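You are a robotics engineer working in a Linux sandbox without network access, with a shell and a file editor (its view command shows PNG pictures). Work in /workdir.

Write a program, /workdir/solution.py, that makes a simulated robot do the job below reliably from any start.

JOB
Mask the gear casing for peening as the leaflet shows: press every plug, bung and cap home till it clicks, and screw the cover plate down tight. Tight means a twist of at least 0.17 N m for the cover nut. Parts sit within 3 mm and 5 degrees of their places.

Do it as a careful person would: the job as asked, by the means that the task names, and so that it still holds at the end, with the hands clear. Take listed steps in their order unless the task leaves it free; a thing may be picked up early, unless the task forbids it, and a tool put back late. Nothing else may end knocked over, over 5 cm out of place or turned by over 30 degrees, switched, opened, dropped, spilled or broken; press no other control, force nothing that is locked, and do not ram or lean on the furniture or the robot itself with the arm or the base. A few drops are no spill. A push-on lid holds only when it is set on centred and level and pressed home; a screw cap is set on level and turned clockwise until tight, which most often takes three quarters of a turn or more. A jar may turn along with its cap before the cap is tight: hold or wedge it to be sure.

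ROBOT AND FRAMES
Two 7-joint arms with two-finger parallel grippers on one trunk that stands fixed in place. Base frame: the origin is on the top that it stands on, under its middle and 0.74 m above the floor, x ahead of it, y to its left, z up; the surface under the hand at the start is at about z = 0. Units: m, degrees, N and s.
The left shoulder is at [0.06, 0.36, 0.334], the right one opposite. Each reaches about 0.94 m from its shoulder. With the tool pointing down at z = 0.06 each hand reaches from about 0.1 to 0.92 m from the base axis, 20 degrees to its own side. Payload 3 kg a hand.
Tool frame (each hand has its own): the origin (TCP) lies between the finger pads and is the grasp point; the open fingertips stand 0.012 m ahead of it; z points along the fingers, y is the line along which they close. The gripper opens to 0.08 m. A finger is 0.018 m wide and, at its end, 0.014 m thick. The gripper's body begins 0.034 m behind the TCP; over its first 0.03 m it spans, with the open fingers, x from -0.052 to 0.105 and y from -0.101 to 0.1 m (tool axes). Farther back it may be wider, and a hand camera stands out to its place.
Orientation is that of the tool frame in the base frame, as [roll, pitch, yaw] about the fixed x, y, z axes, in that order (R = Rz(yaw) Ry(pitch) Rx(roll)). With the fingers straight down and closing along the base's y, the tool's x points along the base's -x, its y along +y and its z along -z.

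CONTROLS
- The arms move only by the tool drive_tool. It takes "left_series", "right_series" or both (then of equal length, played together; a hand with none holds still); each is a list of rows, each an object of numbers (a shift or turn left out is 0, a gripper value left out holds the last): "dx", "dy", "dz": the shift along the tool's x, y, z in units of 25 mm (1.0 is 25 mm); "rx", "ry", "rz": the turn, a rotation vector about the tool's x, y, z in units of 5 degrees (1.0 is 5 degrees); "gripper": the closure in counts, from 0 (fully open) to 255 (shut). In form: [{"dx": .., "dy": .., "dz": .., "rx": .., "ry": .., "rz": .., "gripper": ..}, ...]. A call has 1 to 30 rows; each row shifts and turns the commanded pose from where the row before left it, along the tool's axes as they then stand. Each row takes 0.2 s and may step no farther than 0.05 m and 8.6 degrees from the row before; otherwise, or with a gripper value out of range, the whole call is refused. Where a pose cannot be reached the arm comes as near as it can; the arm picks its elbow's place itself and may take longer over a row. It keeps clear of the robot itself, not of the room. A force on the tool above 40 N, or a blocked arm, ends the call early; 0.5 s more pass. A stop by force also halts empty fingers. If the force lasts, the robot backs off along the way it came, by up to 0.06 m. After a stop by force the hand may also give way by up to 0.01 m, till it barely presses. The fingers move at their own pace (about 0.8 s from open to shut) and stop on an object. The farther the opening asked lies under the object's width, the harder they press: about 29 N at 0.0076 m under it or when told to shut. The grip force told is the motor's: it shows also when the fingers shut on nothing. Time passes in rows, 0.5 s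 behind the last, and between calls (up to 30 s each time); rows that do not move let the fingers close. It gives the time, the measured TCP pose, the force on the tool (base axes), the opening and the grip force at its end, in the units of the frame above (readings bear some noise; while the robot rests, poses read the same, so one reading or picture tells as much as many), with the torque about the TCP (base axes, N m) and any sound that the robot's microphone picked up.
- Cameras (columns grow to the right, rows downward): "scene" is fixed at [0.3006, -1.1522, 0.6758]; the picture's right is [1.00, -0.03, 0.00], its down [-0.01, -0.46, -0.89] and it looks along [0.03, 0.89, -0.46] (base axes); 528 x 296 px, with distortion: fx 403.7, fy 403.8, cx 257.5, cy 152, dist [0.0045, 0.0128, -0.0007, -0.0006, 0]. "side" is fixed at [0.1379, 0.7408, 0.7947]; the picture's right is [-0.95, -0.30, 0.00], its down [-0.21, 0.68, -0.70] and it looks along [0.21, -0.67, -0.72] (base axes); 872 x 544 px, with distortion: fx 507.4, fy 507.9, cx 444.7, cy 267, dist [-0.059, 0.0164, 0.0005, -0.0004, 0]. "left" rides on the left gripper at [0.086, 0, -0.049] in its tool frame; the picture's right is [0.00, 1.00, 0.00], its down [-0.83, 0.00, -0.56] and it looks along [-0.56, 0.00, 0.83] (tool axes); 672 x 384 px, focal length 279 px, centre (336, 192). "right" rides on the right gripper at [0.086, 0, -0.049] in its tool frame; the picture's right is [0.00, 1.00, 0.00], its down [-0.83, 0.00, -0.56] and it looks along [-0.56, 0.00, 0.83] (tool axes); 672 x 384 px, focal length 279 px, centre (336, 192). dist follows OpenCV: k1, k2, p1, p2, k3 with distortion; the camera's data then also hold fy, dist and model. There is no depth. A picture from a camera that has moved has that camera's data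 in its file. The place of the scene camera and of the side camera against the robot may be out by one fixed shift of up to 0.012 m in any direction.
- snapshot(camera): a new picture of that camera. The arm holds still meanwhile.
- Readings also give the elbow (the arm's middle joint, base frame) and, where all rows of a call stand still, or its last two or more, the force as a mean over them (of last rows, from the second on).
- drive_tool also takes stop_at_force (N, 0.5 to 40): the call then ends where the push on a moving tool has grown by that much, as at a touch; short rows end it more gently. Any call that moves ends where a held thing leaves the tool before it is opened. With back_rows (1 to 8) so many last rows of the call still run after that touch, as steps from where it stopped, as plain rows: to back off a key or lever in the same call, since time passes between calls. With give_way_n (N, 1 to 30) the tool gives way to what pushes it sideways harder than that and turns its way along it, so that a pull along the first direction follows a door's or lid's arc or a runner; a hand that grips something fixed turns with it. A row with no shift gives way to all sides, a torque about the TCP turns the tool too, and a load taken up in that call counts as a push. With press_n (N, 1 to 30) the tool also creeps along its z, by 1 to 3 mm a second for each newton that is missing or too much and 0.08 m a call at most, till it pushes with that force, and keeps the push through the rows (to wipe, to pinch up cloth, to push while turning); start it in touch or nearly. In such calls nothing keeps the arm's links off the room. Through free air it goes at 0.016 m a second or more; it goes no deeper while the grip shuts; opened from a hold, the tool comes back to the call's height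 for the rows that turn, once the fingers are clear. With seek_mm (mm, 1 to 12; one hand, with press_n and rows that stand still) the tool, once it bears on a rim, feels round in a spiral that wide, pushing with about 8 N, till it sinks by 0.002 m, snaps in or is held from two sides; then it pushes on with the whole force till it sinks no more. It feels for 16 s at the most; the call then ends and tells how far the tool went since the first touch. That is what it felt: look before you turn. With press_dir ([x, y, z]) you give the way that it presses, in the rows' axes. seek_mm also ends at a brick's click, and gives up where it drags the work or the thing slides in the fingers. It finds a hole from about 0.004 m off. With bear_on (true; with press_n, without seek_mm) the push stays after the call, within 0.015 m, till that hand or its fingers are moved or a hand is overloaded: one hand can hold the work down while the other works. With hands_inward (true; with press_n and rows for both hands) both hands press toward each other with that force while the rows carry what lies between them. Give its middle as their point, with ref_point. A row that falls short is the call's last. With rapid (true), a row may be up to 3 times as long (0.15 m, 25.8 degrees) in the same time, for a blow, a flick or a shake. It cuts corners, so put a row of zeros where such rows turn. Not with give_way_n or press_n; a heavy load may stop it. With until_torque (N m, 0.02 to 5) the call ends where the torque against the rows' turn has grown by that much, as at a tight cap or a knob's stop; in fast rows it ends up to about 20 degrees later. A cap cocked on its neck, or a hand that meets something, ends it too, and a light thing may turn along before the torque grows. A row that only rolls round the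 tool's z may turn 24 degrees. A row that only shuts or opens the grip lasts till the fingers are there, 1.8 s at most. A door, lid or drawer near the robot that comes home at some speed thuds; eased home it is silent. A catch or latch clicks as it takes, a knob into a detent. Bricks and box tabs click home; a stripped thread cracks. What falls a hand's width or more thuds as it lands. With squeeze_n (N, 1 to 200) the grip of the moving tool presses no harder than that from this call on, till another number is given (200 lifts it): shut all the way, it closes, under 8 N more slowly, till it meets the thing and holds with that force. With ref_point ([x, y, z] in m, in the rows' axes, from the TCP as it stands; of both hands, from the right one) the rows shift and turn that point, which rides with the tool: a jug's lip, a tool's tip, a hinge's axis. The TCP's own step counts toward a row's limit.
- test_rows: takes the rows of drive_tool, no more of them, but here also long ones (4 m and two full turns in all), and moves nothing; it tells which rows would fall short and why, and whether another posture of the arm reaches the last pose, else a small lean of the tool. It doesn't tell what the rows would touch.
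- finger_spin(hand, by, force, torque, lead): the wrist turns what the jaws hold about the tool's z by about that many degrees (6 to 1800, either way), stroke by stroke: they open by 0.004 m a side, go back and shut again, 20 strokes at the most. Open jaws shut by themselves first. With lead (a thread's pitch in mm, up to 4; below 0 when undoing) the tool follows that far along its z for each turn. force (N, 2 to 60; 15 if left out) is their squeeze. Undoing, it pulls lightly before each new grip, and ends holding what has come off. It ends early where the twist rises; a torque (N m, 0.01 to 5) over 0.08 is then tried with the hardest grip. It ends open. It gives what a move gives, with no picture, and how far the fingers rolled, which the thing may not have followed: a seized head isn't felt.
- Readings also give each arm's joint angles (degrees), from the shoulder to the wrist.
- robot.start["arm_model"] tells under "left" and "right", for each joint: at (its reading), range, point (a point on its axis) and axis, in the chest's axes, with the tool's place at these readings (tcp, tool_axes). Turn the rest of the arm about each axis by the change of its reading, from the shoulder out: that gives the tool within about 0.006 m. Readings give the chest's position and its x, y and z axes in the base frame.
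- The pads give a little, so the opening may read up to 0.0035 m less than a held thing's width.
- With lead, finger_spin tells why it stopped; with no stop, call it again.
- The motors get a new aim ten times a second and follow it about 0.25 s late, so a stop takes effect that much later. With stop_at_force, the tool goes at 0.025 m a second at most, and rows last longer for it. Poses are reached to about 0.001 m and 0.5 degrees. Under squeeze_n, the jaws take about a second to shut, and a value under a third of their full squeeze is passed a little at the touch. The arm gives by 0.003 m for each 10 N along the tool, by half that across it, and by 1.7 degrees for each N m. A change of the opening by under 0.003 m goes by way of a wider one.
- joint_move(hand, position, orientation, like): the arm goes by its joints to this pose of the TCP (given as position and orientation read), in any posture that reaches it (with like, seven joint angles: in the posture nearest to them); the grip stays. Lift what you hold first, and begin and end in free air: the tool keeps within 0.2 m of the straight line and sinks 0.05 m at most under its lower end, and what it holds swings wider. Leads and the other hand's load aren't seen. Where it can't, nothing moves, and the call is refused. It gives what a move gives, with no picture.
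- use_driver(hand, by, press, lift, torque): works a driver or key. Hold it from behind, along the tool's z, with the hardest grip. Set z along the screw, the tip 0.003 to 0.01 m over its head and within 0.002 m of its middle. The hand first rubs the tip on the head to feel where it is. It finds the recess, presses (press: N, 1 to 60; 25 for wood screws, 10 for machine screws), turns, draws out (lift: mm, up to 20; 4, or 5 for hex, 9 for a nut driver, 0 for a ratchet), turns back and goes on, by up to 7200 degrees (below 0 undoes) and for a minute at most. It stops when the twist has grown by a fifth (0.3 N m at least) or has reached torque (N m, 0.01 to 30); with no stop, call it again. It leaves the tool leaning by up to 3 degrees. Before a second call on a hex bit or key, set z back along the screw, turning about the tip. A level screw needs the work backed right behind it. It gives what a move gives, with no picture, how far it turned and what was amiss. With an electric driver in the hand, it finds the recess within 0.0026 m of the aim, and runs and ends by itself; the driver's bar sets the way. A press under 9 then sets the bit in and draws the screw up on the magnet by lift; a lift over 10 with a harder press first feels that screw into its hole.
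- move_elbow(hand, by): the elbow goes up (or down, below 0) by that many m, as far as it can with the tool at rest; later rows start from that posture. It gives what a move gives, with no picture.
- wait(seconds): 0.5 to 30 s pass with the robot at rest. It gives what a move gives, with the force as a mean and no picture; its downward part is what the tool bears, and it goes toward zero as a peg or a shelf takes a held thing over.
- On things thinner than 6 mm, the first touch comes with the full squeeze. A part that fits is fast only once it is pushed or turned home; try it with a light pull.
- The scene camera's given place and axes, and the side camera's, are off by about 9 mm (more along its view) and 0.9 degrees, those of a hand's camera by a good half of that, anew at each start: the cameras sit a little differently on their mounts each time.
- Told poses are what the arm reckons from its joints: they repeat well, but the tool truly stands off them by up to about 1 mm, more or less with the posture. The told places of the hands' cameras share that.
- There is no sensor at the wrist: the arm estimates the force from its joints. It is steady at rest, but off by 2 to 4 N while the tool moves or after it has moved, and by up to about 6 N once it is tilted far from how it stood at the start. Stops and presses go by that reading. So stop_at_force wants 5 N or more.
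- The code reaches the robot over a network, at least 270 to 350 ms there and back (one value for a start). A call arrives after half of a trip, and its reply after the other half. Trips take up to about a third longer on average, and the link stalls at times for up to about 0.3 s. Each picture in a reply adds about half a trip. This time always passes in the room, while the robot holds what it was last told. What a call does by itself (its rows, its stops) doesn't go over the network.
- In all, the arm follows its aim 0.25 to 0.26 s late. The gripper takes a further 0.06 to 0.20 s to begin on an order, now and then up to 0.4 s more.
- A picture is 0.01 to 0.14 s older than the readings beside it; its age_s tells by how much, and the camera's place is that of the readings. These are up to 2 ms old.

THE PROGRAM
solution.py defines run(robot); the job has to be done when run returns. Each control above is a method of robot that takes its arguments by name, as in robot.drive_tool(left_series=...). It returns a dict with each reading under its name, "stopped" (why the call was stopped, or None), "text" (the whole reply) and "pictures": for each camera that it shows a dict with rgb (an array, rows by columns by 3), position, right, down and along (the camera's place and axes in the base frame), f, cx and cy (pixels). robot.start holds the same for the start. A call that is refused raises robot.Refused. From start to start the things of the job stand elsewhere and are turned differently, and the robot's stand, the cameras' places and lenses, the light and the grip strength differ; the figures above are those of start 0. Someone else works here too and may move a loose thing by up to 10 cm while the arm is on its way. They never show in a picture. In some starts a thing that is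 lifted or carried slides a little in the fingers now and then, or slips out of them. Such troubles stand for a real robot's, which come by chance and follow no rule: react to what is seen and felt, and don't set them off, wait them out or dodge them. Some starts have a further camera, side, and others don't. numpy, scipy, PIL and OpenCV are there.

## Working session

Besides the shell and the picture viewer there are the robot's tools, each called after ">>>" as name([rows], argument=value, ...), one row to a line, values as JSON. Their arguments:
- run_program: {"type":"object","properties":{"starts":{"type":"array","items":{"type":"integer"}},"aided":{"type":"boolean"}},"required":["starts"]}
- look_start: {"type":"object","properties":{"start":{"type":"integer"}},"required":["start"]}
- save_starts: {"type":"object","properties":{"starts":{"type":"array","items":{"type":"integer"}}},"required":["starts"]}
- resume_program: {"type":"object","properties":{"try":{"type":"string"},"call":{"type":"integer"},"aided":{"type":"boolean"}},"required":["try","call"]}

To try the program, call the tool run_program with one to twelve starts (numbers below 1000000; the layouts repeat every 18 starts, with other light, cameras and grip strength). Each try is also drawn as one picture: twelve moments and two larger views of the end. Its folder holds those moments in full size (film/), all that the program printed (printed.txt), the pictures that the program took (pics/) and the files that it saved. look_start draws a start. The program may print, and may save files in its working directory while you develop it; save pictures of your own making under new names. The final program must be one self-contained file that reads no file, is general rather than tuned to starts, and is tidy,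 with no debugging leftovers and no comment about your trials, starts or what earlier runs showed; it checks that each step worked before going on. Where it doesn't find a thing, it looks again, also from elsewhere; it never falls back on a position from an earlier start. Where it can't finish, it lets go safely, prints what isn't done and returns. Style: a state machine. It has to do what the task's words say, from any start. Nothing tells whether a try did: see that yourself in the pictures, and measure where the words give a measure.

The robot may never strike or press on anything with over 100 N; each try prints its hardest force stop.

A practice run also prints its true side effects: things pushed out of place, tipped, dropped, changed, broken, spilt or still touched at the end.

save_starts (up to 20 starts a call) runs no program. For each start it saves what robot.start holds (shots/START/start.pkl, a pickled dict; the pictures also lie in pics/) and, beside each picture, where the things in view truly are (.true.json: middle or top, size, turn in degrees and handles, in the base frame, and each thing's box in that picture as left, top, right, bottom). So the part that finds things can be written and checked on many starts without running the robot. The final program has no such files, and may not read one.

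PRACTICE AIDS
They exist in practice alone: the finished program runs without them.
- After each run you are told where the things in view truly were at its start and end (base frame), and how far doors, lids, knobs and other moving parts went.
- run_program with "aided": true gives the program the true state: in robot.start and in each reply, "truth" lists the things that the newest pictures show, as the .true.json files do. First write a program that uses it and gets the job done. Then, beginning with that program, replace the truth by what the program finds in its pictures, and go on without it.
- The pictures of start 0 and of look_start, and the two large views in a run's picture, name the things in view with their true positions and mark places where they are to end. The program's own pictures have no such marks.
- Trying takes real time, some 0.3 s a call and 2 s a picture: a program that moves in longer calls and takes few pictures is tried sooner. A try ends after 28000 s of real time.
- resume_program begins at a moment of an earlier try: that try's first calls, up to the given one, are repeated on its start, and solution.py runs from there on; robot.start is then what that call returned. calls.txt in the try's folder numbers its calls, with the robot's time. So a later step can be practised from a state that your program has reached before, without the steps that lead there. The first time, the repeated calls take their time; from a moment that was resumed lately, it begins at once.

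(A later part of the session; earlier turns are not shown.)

```bash
cd /workdir && cat src/g_plan.py src/h_rig.py
```

```text
# --------------------------------------------------------------- planning

TRAVEL_HEIGHTS = (0.15, 0.21, 0.28)
PARKED = np.array([-55.0, -15, 0, 125, 0, 70, -20])
COLUMN, WRIST, PALM = slice(0, 7), slice(16, None), slice(25, None)   # groups of the arm's balls
SPACE_CELL = 10 * MM
PAD_HALF = np.array([8.5, 1, 11.5]) * MM
# From tight to roomy: play round the fingers and under them, round the body and under it,
# and how much wider than the part the fingers open (mm); then the cost of having no more room.
PLAYS = ((0, 0.7, 4, 2, 8, 2.5), (2, 0.9, 5, 3, 10, 0.8), (3, 1.1, 7, 6, 14, 0.3), (6, 1.3, 10, 10, 18, 0.0))
BODY_SKIN = np.vstack([box_skin(low, high, 7 * MM) for low, high in HAND_BOXES])


def gaps(balls, radii, others, other_radii):
    """For each posture, the least gap between two sets of balls."""
    apart = np.linalg.norm(balls[:, :, None] - others[..., None, :, :], axis=-1)
    return (apart - radii[:, None] - other_radii).min((1, 2))


@lru_cache
def finger_skin(shut, wide):
    """Points round the space that the fingers sweep between two openings."""
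    slices = []
    for z in np.arange(12, -38, -2) * MM:
        half, inner, outer = (np.interp(-z, -FINGER_SHAPE[:, 0], column) for column in FINGER_SHAPE.T[1:])
        points = box_skin(np.array([-half, shut / 2 + inner, z - MM]), np.array([half, wide / 2 + outer, z]), 2 * MM)
        rim = (abs(points[:, 0]) == half) | np.isin(points[:, 1], (points[:, 1].min(), points[:, 1].max()))
        slices.append(points[(points[:, 2] == z) & (rim | (not slices))])
    return np.vstack([np.vstack(slices) * [1, side, 1] for side in (-1, 1)])


@dataclass
class Grip:
    """A way to hold a part: the tool's pose in the part's frame."""
    cost: float
    tilt: float
    tool: Pose


@lru_cache
def grips_of(kind):
    """The grips on a kind of part, the best first: straight, centred and along much of the handle."""
    low, high, _ = kind.handle - kind.length / 2
    line = np.outer(np.arange(low + MM / 4, high, MM / 2), UP)
    grips = []
    for tilt, side, rise in product(range(-70, 71, 7), np.arange(-12, 13, 1.5), np.arange(7.6, 30, 1.5)):
        tool = Pose(np.array([side * MM, 0, low + rise * MM]), pointing_down(0, tilt))
        held = (abs(tool.local(line)) < PAD_HALF).all(1).sum() / 2
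        if held > 5:
            grips.append(Grip((tilt / 55) ** 2 + 0.6 * bool(tilt) + abs(side) / 10 + 14 / held, tilt, tool))
    return sorted(grips, key=lambda grip: grip.cost)


def spins_of(kind):
    """The turns about a part's axis in which it can be gripped."""
    return turn(2, (90, 270) if kind is PLATE else np.arange(0, 360, 15))


@dataclass
class Stance:
    """Where a hand works, how wide it opens there, and the posture above it from which it comes down."""
    cost: float
    tool: Pose
    opening: float
    above: np.ndarray


@dataclass
class Plan:
    """How one part gets to a seat, or to a free spot if there is no seat."""
    cost: float
    hand: str
    part: Part
    seat: Seat
    target: Pose
    pick: Stance
    place: Stance


class Space:
    """The free space of the arms, over a height map; the arm that doesn't work stands parked."""

    def __init__(self, arms, heights):
        self.arms, self.heights = arms, heights
        step = round(SPACE_CELL / MM)
        coarse = heights.reshape(heights.shape[0] // step, step, -1, step).max((1, 3))
        self.distance = distance_transform_edt(np.arange(0, 0.7, SPACE_CELL) > coarse[..., None], SPACE_CELL)

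    def clearance(self, hand, joints, other=PARKED, travelling=True):
        """For each posture, how much more room it leaves than it must."""
        arm, second = self.arms[hand], self.arms[other_hand(hand)]
        balls = arm.balls(joints)
        cells = (balls - np.r_[BENCH[0] + SPACE_CELL / 2, 0]) / SPACE_CELL
        room = map_coordinates(self.distance, cells.transpose(2, 0, 1), order=1, mode="nearest") - BALL_RADIUS
        room[:, PALM] = np.minimum(room, balls[..., 2] - BALL_RADIUS - 0.05)[:, PALM] - 0.015 if travelling else 1
        fixed = np.vstack([arm.foot, MAST_BALLS, second.foot, np.c_[second.balls(other)[0], BALL_RADIUS]])
        return np.min([room[:, 8:].min(1) - 0.014,
                       gaps(balls[:, 8:], BALL_RADIUS[8:], fixed[:, :3], fixed[:, 3]) - 0.021,
                       gaps(balls[:, WRIST], BALL_RADIUS[WRIST], balls[:, COLUMN], BALL_RADIUS[COLUMN]) - 0.021], 0)

    def posture(self, hand, tool, near, heights=None):
        """The easiest posture for a pose and its cost, or None.

        With heights, it is the posture at one of them from which the hand can come straight down.
        """
        arm = self.arms[hand]
        low, margin = arm.postures(tool)
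        low, margin = low[margin > 5], margin[margin > 5]
        efforts = ((low[:, 2] / 80) ** 2 + (low[:, 4] / 90) ** 2 + np.maximum(20 - margin, 0) / 10
                   + np.maximum(25 - abs(low[:, 5]), 0) / 15 + np.maximum(100 - low[:, 3], 0) / 50)
        for height in (heights or tool.p[2:]) if len(low) else ():
            high, margin = arm.postures(Pose(np.r_[tool.p[:2], height], tool.R))
            high = high[margin > 5]
            changes = np.linalg.norm(high[:, None] - low, axis=2)
            follows, change = changes.argmin(1), changes.min(1)
            costs = efforts[follows] + change / 100 + abs(high - near).max(1) / 400
            order = [i for i in costs.argsort() if change[i] < 50]
            for some in (order[:8], order[8::3]):
                spare = self.clearance(hand, low[follows[some]], travelling=False) if some else np.zeros(0)
                if (spare > 0).any():
                    spare = np.minimum(spare, self.clearance(hand, high[some]))
                    totals = np.where(spare > 0, costs[some] + np.maximum(0.025 - spare, 0) / 0.02, np.inf)
                    if totals.min() < np.inf:
                        return high[some[totals.argmin()]], totals.min()
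        return None, np.inf

    def route(self, hand, start, goal, other):
        """Postures that lead from one to another by straight moves of the joints, or None."""
        least = min(0.0, *self.clearance(hand, np.array([start, goal]), other)) - 0.004

        def free(a, b):
            way = np.linspace(a, b, int(abs(a - b).max() / 3) + 2)
            return all(self.clearance(hand, some, other).min() > least for some in (way[::5], way))

        if free(start, goal):
            return [goal]
        arm, random = self.arms[hand], np.random.default_rng(0)
        for spread in (6, 12, 24, 40):
            stops = start + np.outer(random.random(120), goal - start) + random.normal(0, spread, (120, 7))
            stops = np.clip(stops, arm.low + 8, arm.high - 8)
            stops = stops[self.clearance(hand, stops, other) > 0.015]
            stops = sorted(stops, key=lambda stop: np.linalg.norm(stop - start) + np.linalg.norm(stop - goal))[:30]
            firsts = [stop for stop in stops if free(start, stop)]
            lasts = [stop for stop in stops if free(stop, goal)]
            for first, last in sorted(product(firsts, lasts), key=lambda pair: np.linalg.norm(pair[0] - pair[1]))[:40]:
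                if free(first, last):
                    return [first, goal] if first is last else [first, last, goal]
        return None

    def viewpoints(self, point, joints):
        """A hand, and two of its postures from which its camera sees a point from different sides."""
        options = []
        for hand in HANDS:
            found = []
            for yaw, height in product(range(0, 360, 30), TRAVEL_HEIGHTS):
                back = 0.6 * (height - point[2]) - 0.06
                tool = Pose(np.r_[point[:2], height] - turn(2, yaw)[:, 0] * back, pointing_down(yaw))
                posture, cost = self.posture(hand, tool, joints[hand])
                found.append((cost + 10 * height, yaw, posture))
            options += [(a[0] + b[0] + 2 * abs(np.cos(np.radians(a[1] - b[1]))), hand, [a[2], b[2]])
                        for a, b in combinations(found, 2) if a[1] != b[1]]
        cost, hand, postures = min(options, key=lambda option: option[0])
        return hand, postures if cost < np.inf else []


class Planner:
    """Chooses hand, grip and postures for one part."""

    def __init__(self, space, room, part, joints):
        self.space, self.room, self.part, self.joints = space, room, part, joints
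        heights = room.heights(without=part)
        if part.kind is not PLATE:                      # the fingers must also miss its own flange
            skin = skin_of(part.kind)
            flange = part.pose.place(skin[np.hypot(skin[:, 0], skin[:, 1]) > part.kind.handle[2] + MM])
            np.maximum.at(heights, cells_of(flange), flange[:, 2])
        self.widened = [heights]
        for shape in (cv2.MORPH_RECT, cv2.MORPH_CROSS) * 5:
            self.widened.append(cv2.dilate(self.widened[-1], cv2.getStructuringElement(shape, (3, 3))))
        self._postures = {}

    def play(self, positions, rotations, chosen):
        """For the chosen poses of the tool, which of PLAYS it has on its way straight down; else -1."""
        width = self.part.kind.width
        levels, alive = np.full(len(positions), -1), chosen[rotations[chosen, 2, 2] < -0.3]
        for level, (beside, under, around, below, wider, _) in enumerate(PLAYS):
            fingers = finger_skin(width, width + wider * MM)
            for stride, (skin, play, drop) in product((23, 1), ((fingers, beside, under), (BODY_SKIN, around, below))):
                if not len(alive):
                    return levels
                points = skin[::stride] @ rotations[alive].transpose(0, 2, 1) + positions[alive, None]
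                alive = alive[(points[..., 2] - self.widened[play][cells_of(points)]).min(1) > drop * MM]
            levels[alive] = level
        return levels

    def stances(self, hands, pose, grip, like=None):
        """For each hand that has one, its best stance with that grip on the part at a pose.

        If `like` is given, only stances that are turned about as that pose count.
        """
        frames = pose.R @ spins_of(self.part.kind)
        positions, rotations = frames @ grip.tool.p + pose.p, frames @ grip.tool.R
        known = [self._postures.setdefault((*pose.p, *pose.R[:, 2], grip.tilt, spin), {})
                 for spin in range(len(frames))]
        hopeful = np.array([any(postures.get(hand, (0, 0))[1] < np.inf for hand in hands) for postures in known])
        if like is not None:
            hopeful &= turn_between(rotations, like.R) < 17
        levels = self.play(positions, rotations, np.nonzero(hopeful)[0])
        best = {}
        for hand, spin in product(hands, np.argsort(-levels, kind="stable")[:(levels >= 0).sum()]):
            *_, wider, cost = PLAYS[levels[spin]]
            if hand in best and cost + 0.25 > best[hand].cost:
                continue
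            tool = Pose(positions[spin], rotations[spin])
            if hand not in known[spin]:
                known[spin][hand] = self.space.posture(hand, tool, self.joints[hand], TRAVEL_HEIGHTS)
            above, effort = known[spin][hand]
            if cost + effort < (best[hand].cost if hand in best else np.inf):
                best[hand] = Stance(cost + effort, tool, self.part.kind.width + wider * MM, above)
        return best

    def plan(self, targets, hands=HANDS, like=None):
        """The best plan to bring the part to one of the targets (seat, pose, cost), or None."""
        best, enough, tried = None, np.inf, Counter()
        for grip in grips_of(self.part.kind):
            if grip.cost > enough:
                break
            picks = self.stances(hands, self.part.pose, grip, like) if tried[grip.tilt] < 6 else {}
            tried[grip.tilt] += bool(picks)
            for seat, target, extra in targets:
                bound = best.cost - grip.cost - extra - 0.25 if best else np.inf
                able = [hand for hand in picks if picks[hand].cost < bound]
                for hand, place in (self.stances(able, target, grip) if able else {}).items():
                    cost = grip.cost + extra + picks[hand].cost + place.cost
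                    if not best or cost < best.cost:
                        best = Plan(cost, hand, self.part, seat, target, picks[hand], place)
                        enough = (grip.cost + cost + extra - 1.2) / 2
        return best

    def way_down(self, hand, held):
        """A plan to put the part, which is held already, on a free spot; or None."""
        grip = Grip(0, 0, held.inverse())
        plans = [Plan(extra + place.cost, hand, self.part, None, target, None, place)
                 for _, target, extra in self.free_spots() for place in self.stances([hand], target, grip).values()]
        return min(plans, key=lambda plan: plan.cost, default=None)

    def free_spots(self):
        """Targets on open stretches of the mat: the part upright, or else less tilted than it is."""
        kind = self.part.kind
        taken = (self.space.heights[::10, ::10] > 0) | self.room.barred[::10, ::10]
        open_by = distance_transform_edt(~taken) * 10 * MM
        x, y = np.meshgrid(*(BENCH[0, i] + np.arange(taken.shape[i]) * 10 * MM for i in (0, 1)), indexing="ij")
        targets = []
        for side in (-1, 1):
            worth = np.minimum(open_by, 0.09) - 0.25 * np.hypot(x - 0.42, (y - 0.25 * side) / 2)
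            cell = np.unravel_index(worth.argmax(), worth.shape)
            axes = [axis for axis in resting_axes(kind)
                    if axis[2] == 1 or angle_between(axis, UP) < self.part.tilt - 25]
            for axis in axes:
                middle = np.array([x[cell], y[cell], lowest_of(kind, axis) + 0.5 * MM])
                targets.append((None, pose_along(middle, axis), angle_between(axis, UP) / 30))
        return targets


# ------------------------------------------------------------------ moving

ROW_NAMES = ("dx", "dy", "dz", "rx", "ry", "rz")
ROW_TIME, ROW_SHIFT, ROW_TURN, MOST_ROWS = 0.2, 25 * MM, 5.0, 30
FULL_OPENING = 80 * MM
CONTACT_SPEED, CAREFUL_SPEED, FREE_SPEED = 0.008, 0.025, 0.15


class Halted(Exception):
    """A move was refused, found no way, or was stopped by something."""


def closure(opening):
    """A row that only moves the fingers."""
    return {"gripper": round(255 * (1 - np.clip(opening / FULL_OPENING, 0, 1)))}


def step_of(row):
    """The shift and turn that a row stands for."""
    values = np.array([row.get(name, 0.0) for name in ROW_NAMES])
    return Pose(values[:3] * ROW_SHIFT, from_rotvec(np.radians(values[3:] * ROW_TURN)))


def rows_between(start, end, speed, opening=None):
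    """Rows along the straight line between two poses."""
    shift, spin = (end.p - start.p) @ start.R, to_rotvec(start.R.T @ end.R)
    count = int(np.ceil(max(np.linalg.norm(shift) / (speed * ROW_TIME), np.degrees(np.linalg.norm(spin)) / 7) - 0.01))
    fingers = {} if opening is None else closure(opening)
    return [dict(zip(ROW_NAMES, np.r_[shift @ from_rotvec(spin * row / count) / ROW_SHIFT / count,
                                      np.degrees(spin) / ROW_TURN / count].tolist()), **fingers)
            for row in range(count)]


def twist(degrees, step, lead=0.0):
    """Rows that turn the tool clockwise about its z, while it follows a thread of that lead."""
    count = int(abs(degrees) / step) + 1
    return [{"rz": degrees / count / ROW_TURN, "dz": degrees / count / 360 * lead / ROW_SHIFT}] * count


class Rig:
    """The robot: its readings, its hand cameras and its moves."""

    def __init__(self, robot):
        self.robot, self.readings = robot, dict(robot.start)
        chest = np.array(robot.start["chest position"])
        self.arms = {hand: Arm(hand, robot.start["arm_model"][hand], chest) for hand in HANDS}
        self.cameras = {hand: Camera(hand, robot.start["pictures"][hand], self.tool(hand)) for hand in HANDS}
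        self.aims = {hand: self.tool(hand) for hand in HANDS}      # the commanded poses, from which rows start

    def call(self, control, **arguments):
        try:
            reply = getattr(self.robot, control)(**arguments)
        except self.robot.Refused as refusal:
            raise Halted(str(refusal)) from None
        self.readings.update(reply)
        return reply

    def tool(self, hand):
        axes = Rotation.from_euler("xyz", self.readings[f"{hand}_orientation"], degrees=True).as_matrix()
        return Pose(np.array(self.readings[f"{hand}_position"]), axes)

    def opening(self, hand):
        return self.readings[f"{hand}_gripper_width"]

    @property
    def joints(self):
        return {hand: np.array(self.readings[f"{hand}_joint angles"]) for hand in HANDS}

    def view(self, hand, picture):
        """A picture that was taken at the present readings."""
        camera, balls = self.cameras[hand], [MAST_BALLS]
        for name, arm in self.arms.items():
            links = np.c_[arm.balls(self.joints[name])[0], BALL_RADIUS]
            balls += [arm.foot, links[:WRIST.start] if name == hand else links]
        tool = Pose(self.tool(hand).p, axes_of(picture) @ camera.told.R.T)
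        return View(camera, tool, self.opening(hand), picture["rgb"], np.vstack(balls))

    def look(self, hand):
        return self.view(hand, self.call("snapshot", camera=hand)["pictures"][hand])

    def drive(self, hand, rows, **options):
        """Plays rows till they end or are stopped; the reply's text holds that of all calls."""
        text = ""
        for first in range(0, len(rows), MOST_ROWS):
            some = rows[first:first + MOST_ROWS]
            reply = self.call("drive_tool", **{f"{hand}_series": some}, **options)
            text += reply["text"]
            self.aims[hand] = reduce(Pose.then, map(step_of, some), self.aims[hand])
            if reply["stopped"] or "press_n" in options or self.lag(hand) > 15 * MM:
                self.aims[hand] = self.tool(hand)
                break
        return {**reply, "text": text}

    def lag(self, hand):
        return np.linalg.norm(self.tool(hand).p - self.aims[hand].p)

    def glide(self, hand, pose, opening=None):
        """Moves straight to a pose through free air, while the fingers go to that opening."""
        reply = self.drive(hand, rows_between(self.aims[hand], pose, FREE_SPEED, opening) + [{}])
        if reply["stopped"] or np.linalg.norm(self.tool(hand).p - pose.p) > 5 * MM:
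            raise Halted(reply["stopped"] or "the hand fell short")

    def lower(self, hand, pose, slow_over, force, opening=None):
        """Moves over a pose and straight down to it, slowly at the end; a push of that force ends it."""
        drop = max(self.aims[hand].p[2] - pose.p[2] - 4 * MM, 0)
        over, near = pose.shifted(UP * drop), pose.shifted(UP * min(slow_over, drop))
        rows = (rows_between(self.aims[hand], over, CAREFUL_SPEED if drop > slow_over else CONTACT_SPEED, opening)
                + rows_between(over, near, CAREFUL_SPEED) + rows_between(near, pose, CONTACT_SPEED))
        return self.drive(hand, rows + [{}], stop_at_force=force)

    def lift(self, hand, height, opening=None):
        """Moves straight up to that height, once the fingers are at that opening."""
        aim = self.aims[hand]
        rows = [] if opening is None else [closure(opening)]
        if aim.p[2] < height - MM:
            rows += rows_between(aim, Pose(np.r_[aim.p[:2], height], aim.R), FREE_SPEED) + [{}]
        if rows:
            self.drive(hand, rows)

    def travel(self, hand, goal, space):
        """Brings an arm into a posture by a way that is clear of the room and of the robot."""
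        start = self.joints[hand]
        if abs(start - goal).max() < 3:
            return
        route = space.route(hand, start, goal, self.joints[other_hand(hand)])
        if route is None:
            raise Halted("there is no clear way")
        for stop in route:
            self._swing(hand, stop)

    def _swing(self, hand, joints, halvings=2):
        """A straight move of the joints; one that is refused is tried in halves."""
        pose = self.arms[hand].tool(joints)
        try:
            reply = self.call("joint_move", hand=hand, position=pose.p.tolist(), like=joints.tolist(),
                              orientation=Rotation.from_matrix(pose.R).as_euler("xyz", degrees=True).tolist())
        except Halted:
            if not halvings:
                raise
            for stop in ((self.joints[hand] + joints) / 2, joints):
                self._swing(hand, stop, halvings - 1)
        else:
            self.aims[hand] = self.tool(hand) if reply["stopped"] else pose
            if reply["stopped"]:
                raise Halted(reply["stopped"])
```

```bash
cd /workdir && cat src/i_job.py
```

```text
# ---------------------------------------------------------- state machine

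class State(Enum):
    SURVEY = auto()      # map the bench, calibrate the cameras, find the parts
    CHOOSE = auto()      # plan the next part of the leaflet
    SEARCH = auto()      # look for parts again, from other places
    EXAMINE = auto()     # look at one part closely from two sides
    APPROACH = auto()    # go over the part and see that it is still there
    GRIP = auto()
    CARRY = auto()       # go over its place and see how it sits in the fingers
    SET = auto()         # put it on its seat and drive it home
    LAY = auto()         # put it on a free spot, to grip it better from there
    RELEASE = auto()
    TIGHTEN = auto()     # screw a nut down
    RECOVER = auto()     # get the hand clear after a halted move
    INSPECT = auto()     # look over the finished casing
    FINISH = auto()
    DONE = auto()


# Poses for the survey: x, y to the hand's own side, z, tilt.
WIDE_VIEWS = ((0.38, 0.52, 0.30, 34), (0.40, 0.46, 0.30, 6), (0.40, 0.14, 0.30, 8), (0.33, 0.17, 0.27, 45))
LOOK_HEIGHT = 0.05                     # how far over its goal the hand stops to look
PRESS_FORCES = (22, 32)
THREAD_PITCH, NUT_START = 1 * MM, 6.3 * MM      # a nut's thread takes so far over its seat
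SNUG_TORQUE, TIGHT_TORQUE = 0.2, 0.24
STROKE_ANGLE, MOST_STROKES = 270, 24
STROKE_START = {"left": 85, "right": -175}      # of the last joint
MOST_TRIES, MOST_SEARCHES, MOST_HALTS = 5, 3, 25


class Job:
    """Each state is the method of its name, which gives the next state."""

    def __init__(self, robot):
        self.rig, self.room = Rig(robot), Room()
        self.space = Space(self.rig.arms, self.room.heights())
        self.hand = HANDS[0]
        self.part = self.plan = None
        self.held = None               # the pose of the held part in the tool frame
        self.shift = np.zeros(3)       # of the seat, as the hand's camera sees it from close by
        self.searches = self.halts = self.inspections = 0
        self.random = np.random.default_rng(0)

    def run(self):
        state = State.SURVEY
        while state is not State.DONE:
            try:
                state = getattr(self, state.name.lower())()
            except Halted as halt:
                print(f"{state.name.lower()}: {halt}")
                self.halts += 1
                ending = state is State.FINISH or self.halts > MOST_HALTS
                state = State.DONE if state is State.FINISH else State.FINISH if ending else State.RECOVER
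        missing = [seat.kind.name for seat in self.room.seats if not seat.done]
        print(f"Not done: {', '.join(missing)}." if missing else "The casing is masked.")

    # -- helpers

    def go(self, hand, posture):
        """Parks the other arm, and brings this one into a posture."""
        self.hand = hand
        self.rig.travel(other_hand(hand), PARKED, self.space)
        self.rig.travel(hand, posture, self.space)

    def view_from(self, hand, posture):
        self.go(hand, posture)
        self.rig.call("wait", seconds=0.5)
        return self.rig.look(hand)

    def views_from(self, hand, poses):
        """Pictures from those of the poses that the hand can reach."""
        views = []
        for pose in poses:
            posture, _ = self.space.posture(hand, pose, self.rig.joints[hand])
            if posture is not None:
                views.append(self.view_from(hand, posture))
        return views

    def wide_views(self, hand, scatter):
        side = self.rig.arms[hand].side
        offsets = self.random.uniform(-1, 1, (len(WIDE_VIEWS), 3)) * [0.05, 0.08, 60] * scatter
        return self.views_from(hand, [Pose(np.array([x + dx, side * y + 0.04 + dy, z]), pointing_down(yaw, tilt))
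                                      for (x, y, z, tilt), (dx, dy, yaw) in zip(WIDE_VIEWS, offsets)])

    def casing_views(self, hand, yaws):
        middle = self.room.casing.p + UP * 0.2
        return self.views_from(hand, [Pose(middle + turn(2, yaw)[:, 0] * 0.01, pointing_down(yaw, 18)) for yaw in yaws])

    def remap(self):
        self.space = Space(self.rig.arms, self.room.heights())

    def planner(self, part):
        return Planner(self.space, self.room, part, self.rig.joints)

    def rise(self, opening=None):
        """Sets the fingers, and lifts the working hand straight up to where it may travel."""
        for height in TRAVEL_HEIGHTS:
            self.rig.lift(self.hand, height, opening)
            joints, opening = self.rig.joints, None
            if self.space.clearance(self.hand, joints[self.hand][None], joints[other_hand(self.hand)])[0] > -0.005:
                break

    def holding(self):
        """Whether the fingers are shut on something as wide as the part."""
        return abs(self.rig.opening(self.hand) + MM - self.part.kind.width) < 3 * MM

    def let_go(self):
        """Opens the fingers a little, and lifts the hand."""
        self.held = None
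        self.rise(self.part.kind.width + 8 * MM)

    def lost(self):
        """The part isn't between the fingers any more."""
        print(f"The {self.part.kind.name} has left the fingers.")
        self.let_go()
        return State.SEARCH

    # -- looking

    def survey(self):
        rig, room = self.rig, self.room
        views = [] if self.halts else [rig.view(hand, rig.robot.start["pictures"][hand]) for hand in HANDS]
        for hand in HANDS:
            tool = rig.tool(hand)
            rig.glide(hand, Pose(np.array([min(tool.p[0], 0.42), tool.p[1], max(tool.p[2], 0.34)]), tool.R))
        views += [view for hand in HANDS for view in self.wide_views(hand, scatter=bool(self.halts))]
        room.casing = find_casing(views, room.seats)
        if room.casing is None:
            raise Halted("the casing doesn't show")
        views = [view for hand in HANDS[::-1] for view in self.casing_views(hand, (-75, 0, 75))] + views
        room.casing, misfit = calibrate(views, room.seats, room.casing)
        if misfit > 0.6 or not room.furnish(views):
            raise Halted("the pictures don't fit the casing and its leaflet")
        room.surveyed = True
        room.detect(views)
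        room.detect_plate(views)
        return State.CHOOSE

    def search(self):
        self.searches += 1
        self.remap()
        views = self.casing_views(self.hand, (-60, 60))
        for hand in (self.hand, other_hand(self.hand)):
            views += self.wide_views(hand, scatter=self.searches > 1)
        self.room.loose = []
        self.room.detect(views)
        if not self.room.seats[0].filled:
            self.room.detect_plate(views)
        return State.CHOOSE

    def examine(self):
        self.part.examined = True
        hand, postures = self.space.viewpoints(self.part.pose.p, self.rig.joints)
        for posture in postures:
            self.room.review(self.view_from(hand, posture))
        return State.CHOOSE

    def inspect(self):
        self.inspections += 1
        views = self.casing_views(self.hand, (-50, 50))
        for seat in self.room.seats:
            pose = self.room.seat_pose(seat)
            if seat.done and not any(self.room.shows_at(view, seat.kind, pose) for view in views):
                print(f"A {seat.kind.name} is off its seat.")
                self.room.clear(seat)
                return State.SEARCH
        return State.FINISH

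    # -- choosing

    def choose(self):
        room = self.room
        self.remap()
        waiting = [seat for seat in room.seats if not seat.done and seat.tries < MOST_TRIES
                   and (seat.kind is not NUT or room.seats[0].done)]
        if not waiting:
            return State.INSPECT if self.inspections < 3 else State.FINISH
        seats = [seat for seat in waiting if seat.kind is waiting[0].kind]
        if seats[0].filled:
            return State.TIGHTEN if self.aim_at_nut(seats[0]) else State.CHOOSE
        parts = sorted((part for part in room.loose if part.kind is seats[0].kind), key=self.urgency)
        for part in parts:
            if not part.examined and (part.tilt > 6 or len(part.sights) < 2):
                self.part = part
                return State.EXAMINE
        for part, to_seat in self.moves_for(parts):
            planner = self.planner(part)
            self.plan = planner.plan([(seat, room.seat_pose(seat), seat.tries) for seat in seats if not seat.filled]
                                     if to_seat else planner.free_spots())
            if self.plan:
                self.part = part
                (self.plan.seat or seats[0]).tries += 1 if to_seat else 0.5
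                return State.APPROACH
        if self.searches < MOST_SEARCHES:
            return State.SEARCH
        for seat in seats:
            seat.tries = MOST_TRIES
        self.searches = 0
        return State.CHOOSE

    def urgency(self, part):
        """Lying parts come first, as few seats suit their grips; then the parts near the working hand."""
        return part.tilt < 30, abs(part.pose.p[1] - self.rig.arms[self.hand].shoulder[1])

    def moves_for(self, parts):
        """What to try in turn: a part to its seat, a part to a free spot, a neighbour out of the way."""
        yield from product(parts, [True])
        yield from product(parts, [False])
        for part, neighbour in product(parts, self.room.loose):
            if neighbour not in parts and np.linalg.norm(neighbour.pose.p - part.pose.p) < 0.07:
                yield neighbour, False

    # -- fetching

    def approach(self):
        rig, plan = self.rig, self.plan
        self.go(plan.hand, plan.pick.above)
        rig.glide(plan.hand, plan.pick.tool.shifted(UP * LOOK_HEIGHT), opening=plan.pick.opening)
        before = self.part.pose
        self.room.review(rig.look(plan.hand))
        self.plan = None
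        if self.part in self.room.loose and np.linalg.norm(self.part.pose.p - before.p) < 8 * MM:
            self.plan = self.planner(self.part).plan([(plan.seat, plan.target, 0)], [plan.hand], plan.pick.tool)
        if self.plan:
            return State.GRIP
        self.rise()
        return State.CHOOSE

    def grip(self):
        rig, part, pick = self.rig, self.part, self.plan.pick
        touched = rig.lower(self.hand, pick.tool, 5 * MM, 10, pick.opening)["stopped"]
        tool = rig.tool(self.hand)
        if touched and tool.p[2] > pick.tool.p[2] + 2 * MM:
            print(f"The fingers touched something on the way to the {part.kind.name}.")
        else:
            rig.drive(self.hand, [closure(0)])
            if self.holding():
                self.held = squared(tool.inverse().then(part.pose), part.kind)
                self.room.loose.remove(part)
                self.rise()
                return State.CARRY
            print(f"The fingers didn't get the {part.kind.name}.")
        self.rise(pick.opening)
        part.examined = False
        return State.EXAMINE

    def carry(self):
        rig, plan, kind = self.rig, self.plan, self.part.kind
        self.go(self.hand, plan.place.above)
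        over = kind.entry - kind.seated + 15 * MM if plan.seat else LOOK_HEIGHT
        rig.glide(self.hand, plan.place.tool.shifted(UP * over))
        view = rig.look(self.hand)
        if not self.holding():
            return self.lost()
        seen = self.room.in_hand(view, kind, view.tool.then(self.held))
        if seen:
            self.held = view.tool.inverse().then(seen)
        if not plan.seat:
            return State.LAY
        self.shift = casing_shift(view, self.room.seats, self.room.casing)
        return State.SET

    # -- putting on

    def tool_for(self, target):
        """The tool's pose that brings the held part to a target, turned as little as may be."""
        part = self.rig.tool(self.hand).then(self.held)
        if self.part.kind is PLATE:
            turned = min(target.R @ turn(2, (0, 180)), key=lambda axes: turn_between(axes, part.R))
            return Pose(target.p, turned).then(self.held.inverse())
        return leaned(part, target.p, target.R[:, 2]).then(self.held.inverse())

    def set(self):
        rig, seat, kind = self.rig, self.plan.seat, self.part.kind
        home = self.tool_for(self.plan.target.shifted(self.shift))
        seated = self.slip_on(home) if kind in (PLATE, NUT) else self.press_home(home)
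        if not self.holding():
            return self.lost()
        if seated:
            return State.RELEASE
        print(f"The {kind.name} didn't go home.")
        seat.tries += 1
        self.rise()
        return State.CARRY if seat.tries % 3 else State.RECOVER

    def height_over(self, home):
        return self.rig.tool(self.hand).p[2] - home.p[2]

    def feel_in(self, force):
        """Eases off, and lets the held part feel its way in, straight down."""
        self.rig.lift(self.hand, self.rig.tool(self.hand).p[2] + 3 * MM)
        down = self.rig.tool(self.hand).R.T @ -UP
        return self.rig.drive(self.hand, [{}] * 10, press_n=force, seek_mm=3, press_dir=down.tolist())

    def slip_on(self, home):
        """Lowers the plate over its studs, or a nut onto the start of its thread."""
        kind = self.part.kind
        rest = home.shifted(UP * NUT_START * (kind is NUT))
        self.rig.lower(self.hand, rest.shifted(-UP * 1.5 * MM), kind.entry - kind.seated + 4 * MM, 7)
        if self.height_over(rest) > 1.5 * MM:
            self.feel_in(6)
        return self.height_over(rest) < 2 * MM

    def press_home(self, home):
        """Presses till the part clicks; where it meets the rim, it feels its way in first."""
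        kind = self.part.kind
        for force in PRESS_FORCES:
            deep = home.shifted(-UP * force * 0.27 * MM)
            reply = self.rig.lower(self.hand, deep, kind.entry - kind.seated + home.p[2] - deep.p[2] + 2 * MM, force)
            if "snap" in reply["text"] or self.height_over(home) > 5 * MM and "snap" in self.feel_in(12)["text"]:
                return True
            home = Pose(np.r_[self.rig.tool(self.hand).p[:2], home.p[2]], home.R)
        return False

    def release(self):
        room, seat = self.room, self.plan.seat
        self.let_go()
        view = self.rig.look(self.hand)
        pose = self.plan.target.shifted(UP * NUT_START * (seat.kind is NUT))
        if not room.shows_at(view, seat.kind, pose):
            print(f"The {seat.kind.name} didn't stay on its seat.")
            return State.SEARCH
        room.fitted.append(Part(seat.kind, pose))
        seat.filled, seat.done = True, seat.kind is not NUT
        self.searches = 0
        room.review(view)
        return State.CHOOSE

    def lay(self):
        self.rig.lower(self.hand, self.tool_for(self.plan.target).shifted(-UP * MM), 6 * MM, 6)
        self.part = Part(self.part.kind, self.rig.tool(self.hand).then(self.held))
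        self.room.loose.append(self.part)
        self.let_go()
        return State.EXAMINE

    # -- screwing

    def aim_at_nut(self, seat):
        """Plans a grip from straight above on the nut at this seat, at the start of a stroke."""
        seat.tries += 1
        self.part = self.room.part_on(seat)
        options = []
        for hand, yaw in product(HANDS, range(0, 360, 10)):
            tool = Pose(self.part.pose.p + UP * (16 * MM - NUT.length / 2), pointing_down(yaw))
            above, cost = self.space.posture(hand, tool, self.rig.joints[hand], TRAVEL_HEIGHTS)
            if above is not None:
                options.append((cost + abs(above[6] - STROKE_START[hand]) / 30, hand, tool, above))
        if options:
            cost, hand, tool, above = min(options, key=lambda option: option[0])
            stance = Stance(cost, tool, NUT.width + 10 * MM, above)
            self.plan = Plan(cost, hand, self.part, seat, self.room.seat_pose(seat), stance, stance)
        return bool(options)

    def stroke(self, start, degrees, step, torque):
        """Turns the nut, then opens, goes back to the start of the stroke and grips again.

        Gives how far it turned, and whether the torque stopped it.
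        """
        rig, hand = self.rig, self.hand
        wrist = rig.joints[hand][6]
        stopped = bool(rig.drive(hand, twist(degrees, step, THREAD_PITCH), until_torque=torque)["stopped"])
        if stopped:
            rolled = abs(rig.joints[hand][6] - wrist)
            degrees = rolled + wrap(heading(start.R[:, 0]) - heading(rig.tool(hand).R[:, 0]) - rolled)
        back = twist(-degrees, 23)
        there = reduce(Pose.then, map(step_of, back), rig.aims[hand])
        rig.drive(hand, [closure(self.plan.pick.opening)] + back + rows_between(there, start, CAREFUL_SPEED)
                  + [{}, closure(0)])
        return degrees, stopped

    def tighten(self):
        rig, plan, hand = self.rig, self.plan, self.plan.hand
        self.go(hand, plan.pick.above)
        rig.glide(hand, plan.pick.tool.shifted(UP * 25 * MM), plan.pick.opening)
        start = plan.pick.tool.shifted(casing_shift(rig.look(hand), self.room.seats, self.room.casing))
        rig.lower(hand, start, 3 * MM, 10)
        rig.drive(hand, [closure(0)])
        travel, turned, stops = self.part.pose.p[2] - plan.target.p[2], 0.0, 0
        for _ in range(MOST_STROKES):
            if stops == 3 or turned > 10 * 360 or not self.holding():
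                break
            sunk = min(travel, (turned + STROKE_ANGLE * (not stops)) / 360 * THREAD_PITCH)
            degrees, stopped = self.stroke(start.shifted(-UP * sunk),
                                           *((45, 3, TIGHT_TORQUE) if stops else (STROKE_ANGLE, 23, SNUG_TORQUE)))
            turned, stops = turned + degrees, stops + 1 if stopped else 0
        self.let_go()
        self.part.pose = plan.target
        plan.seat.done = stops == 3 and self.room.shows_at(rig.look(hand), NUT, plan.target)
        return State.CHOOSE

    # -- troubles and the end

    def recover(self):
        if not self.room.surveyed:
            return State.SURVEY
        if self.held is None:
            self.rise()
            return State.CHOOSE
        if not self.holding():
            return self.lost()
        self.rise()
        self.part.pose = self.rig.tool(self.hand).then(self.held)
        self.plan = self.planner(self.part).way_down(self.hand, self.held)
        if self.plan is None:
            raise Halted("there is no place to put the part down")
        return State.CARRY

    def finish(self):
        if self.held is not None:
            tool = self.rig.tool(self.hand)
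            self.rig.lower(self.hand, Pose(np.r_[tool.p[:2], 10 * MM], tool.R), 1, 6)
            self.let_go()
        self.rise()
        self.go(self.hand, PARKED)
        return State.DONE


def run(robot):
    Job(robot).run()
```

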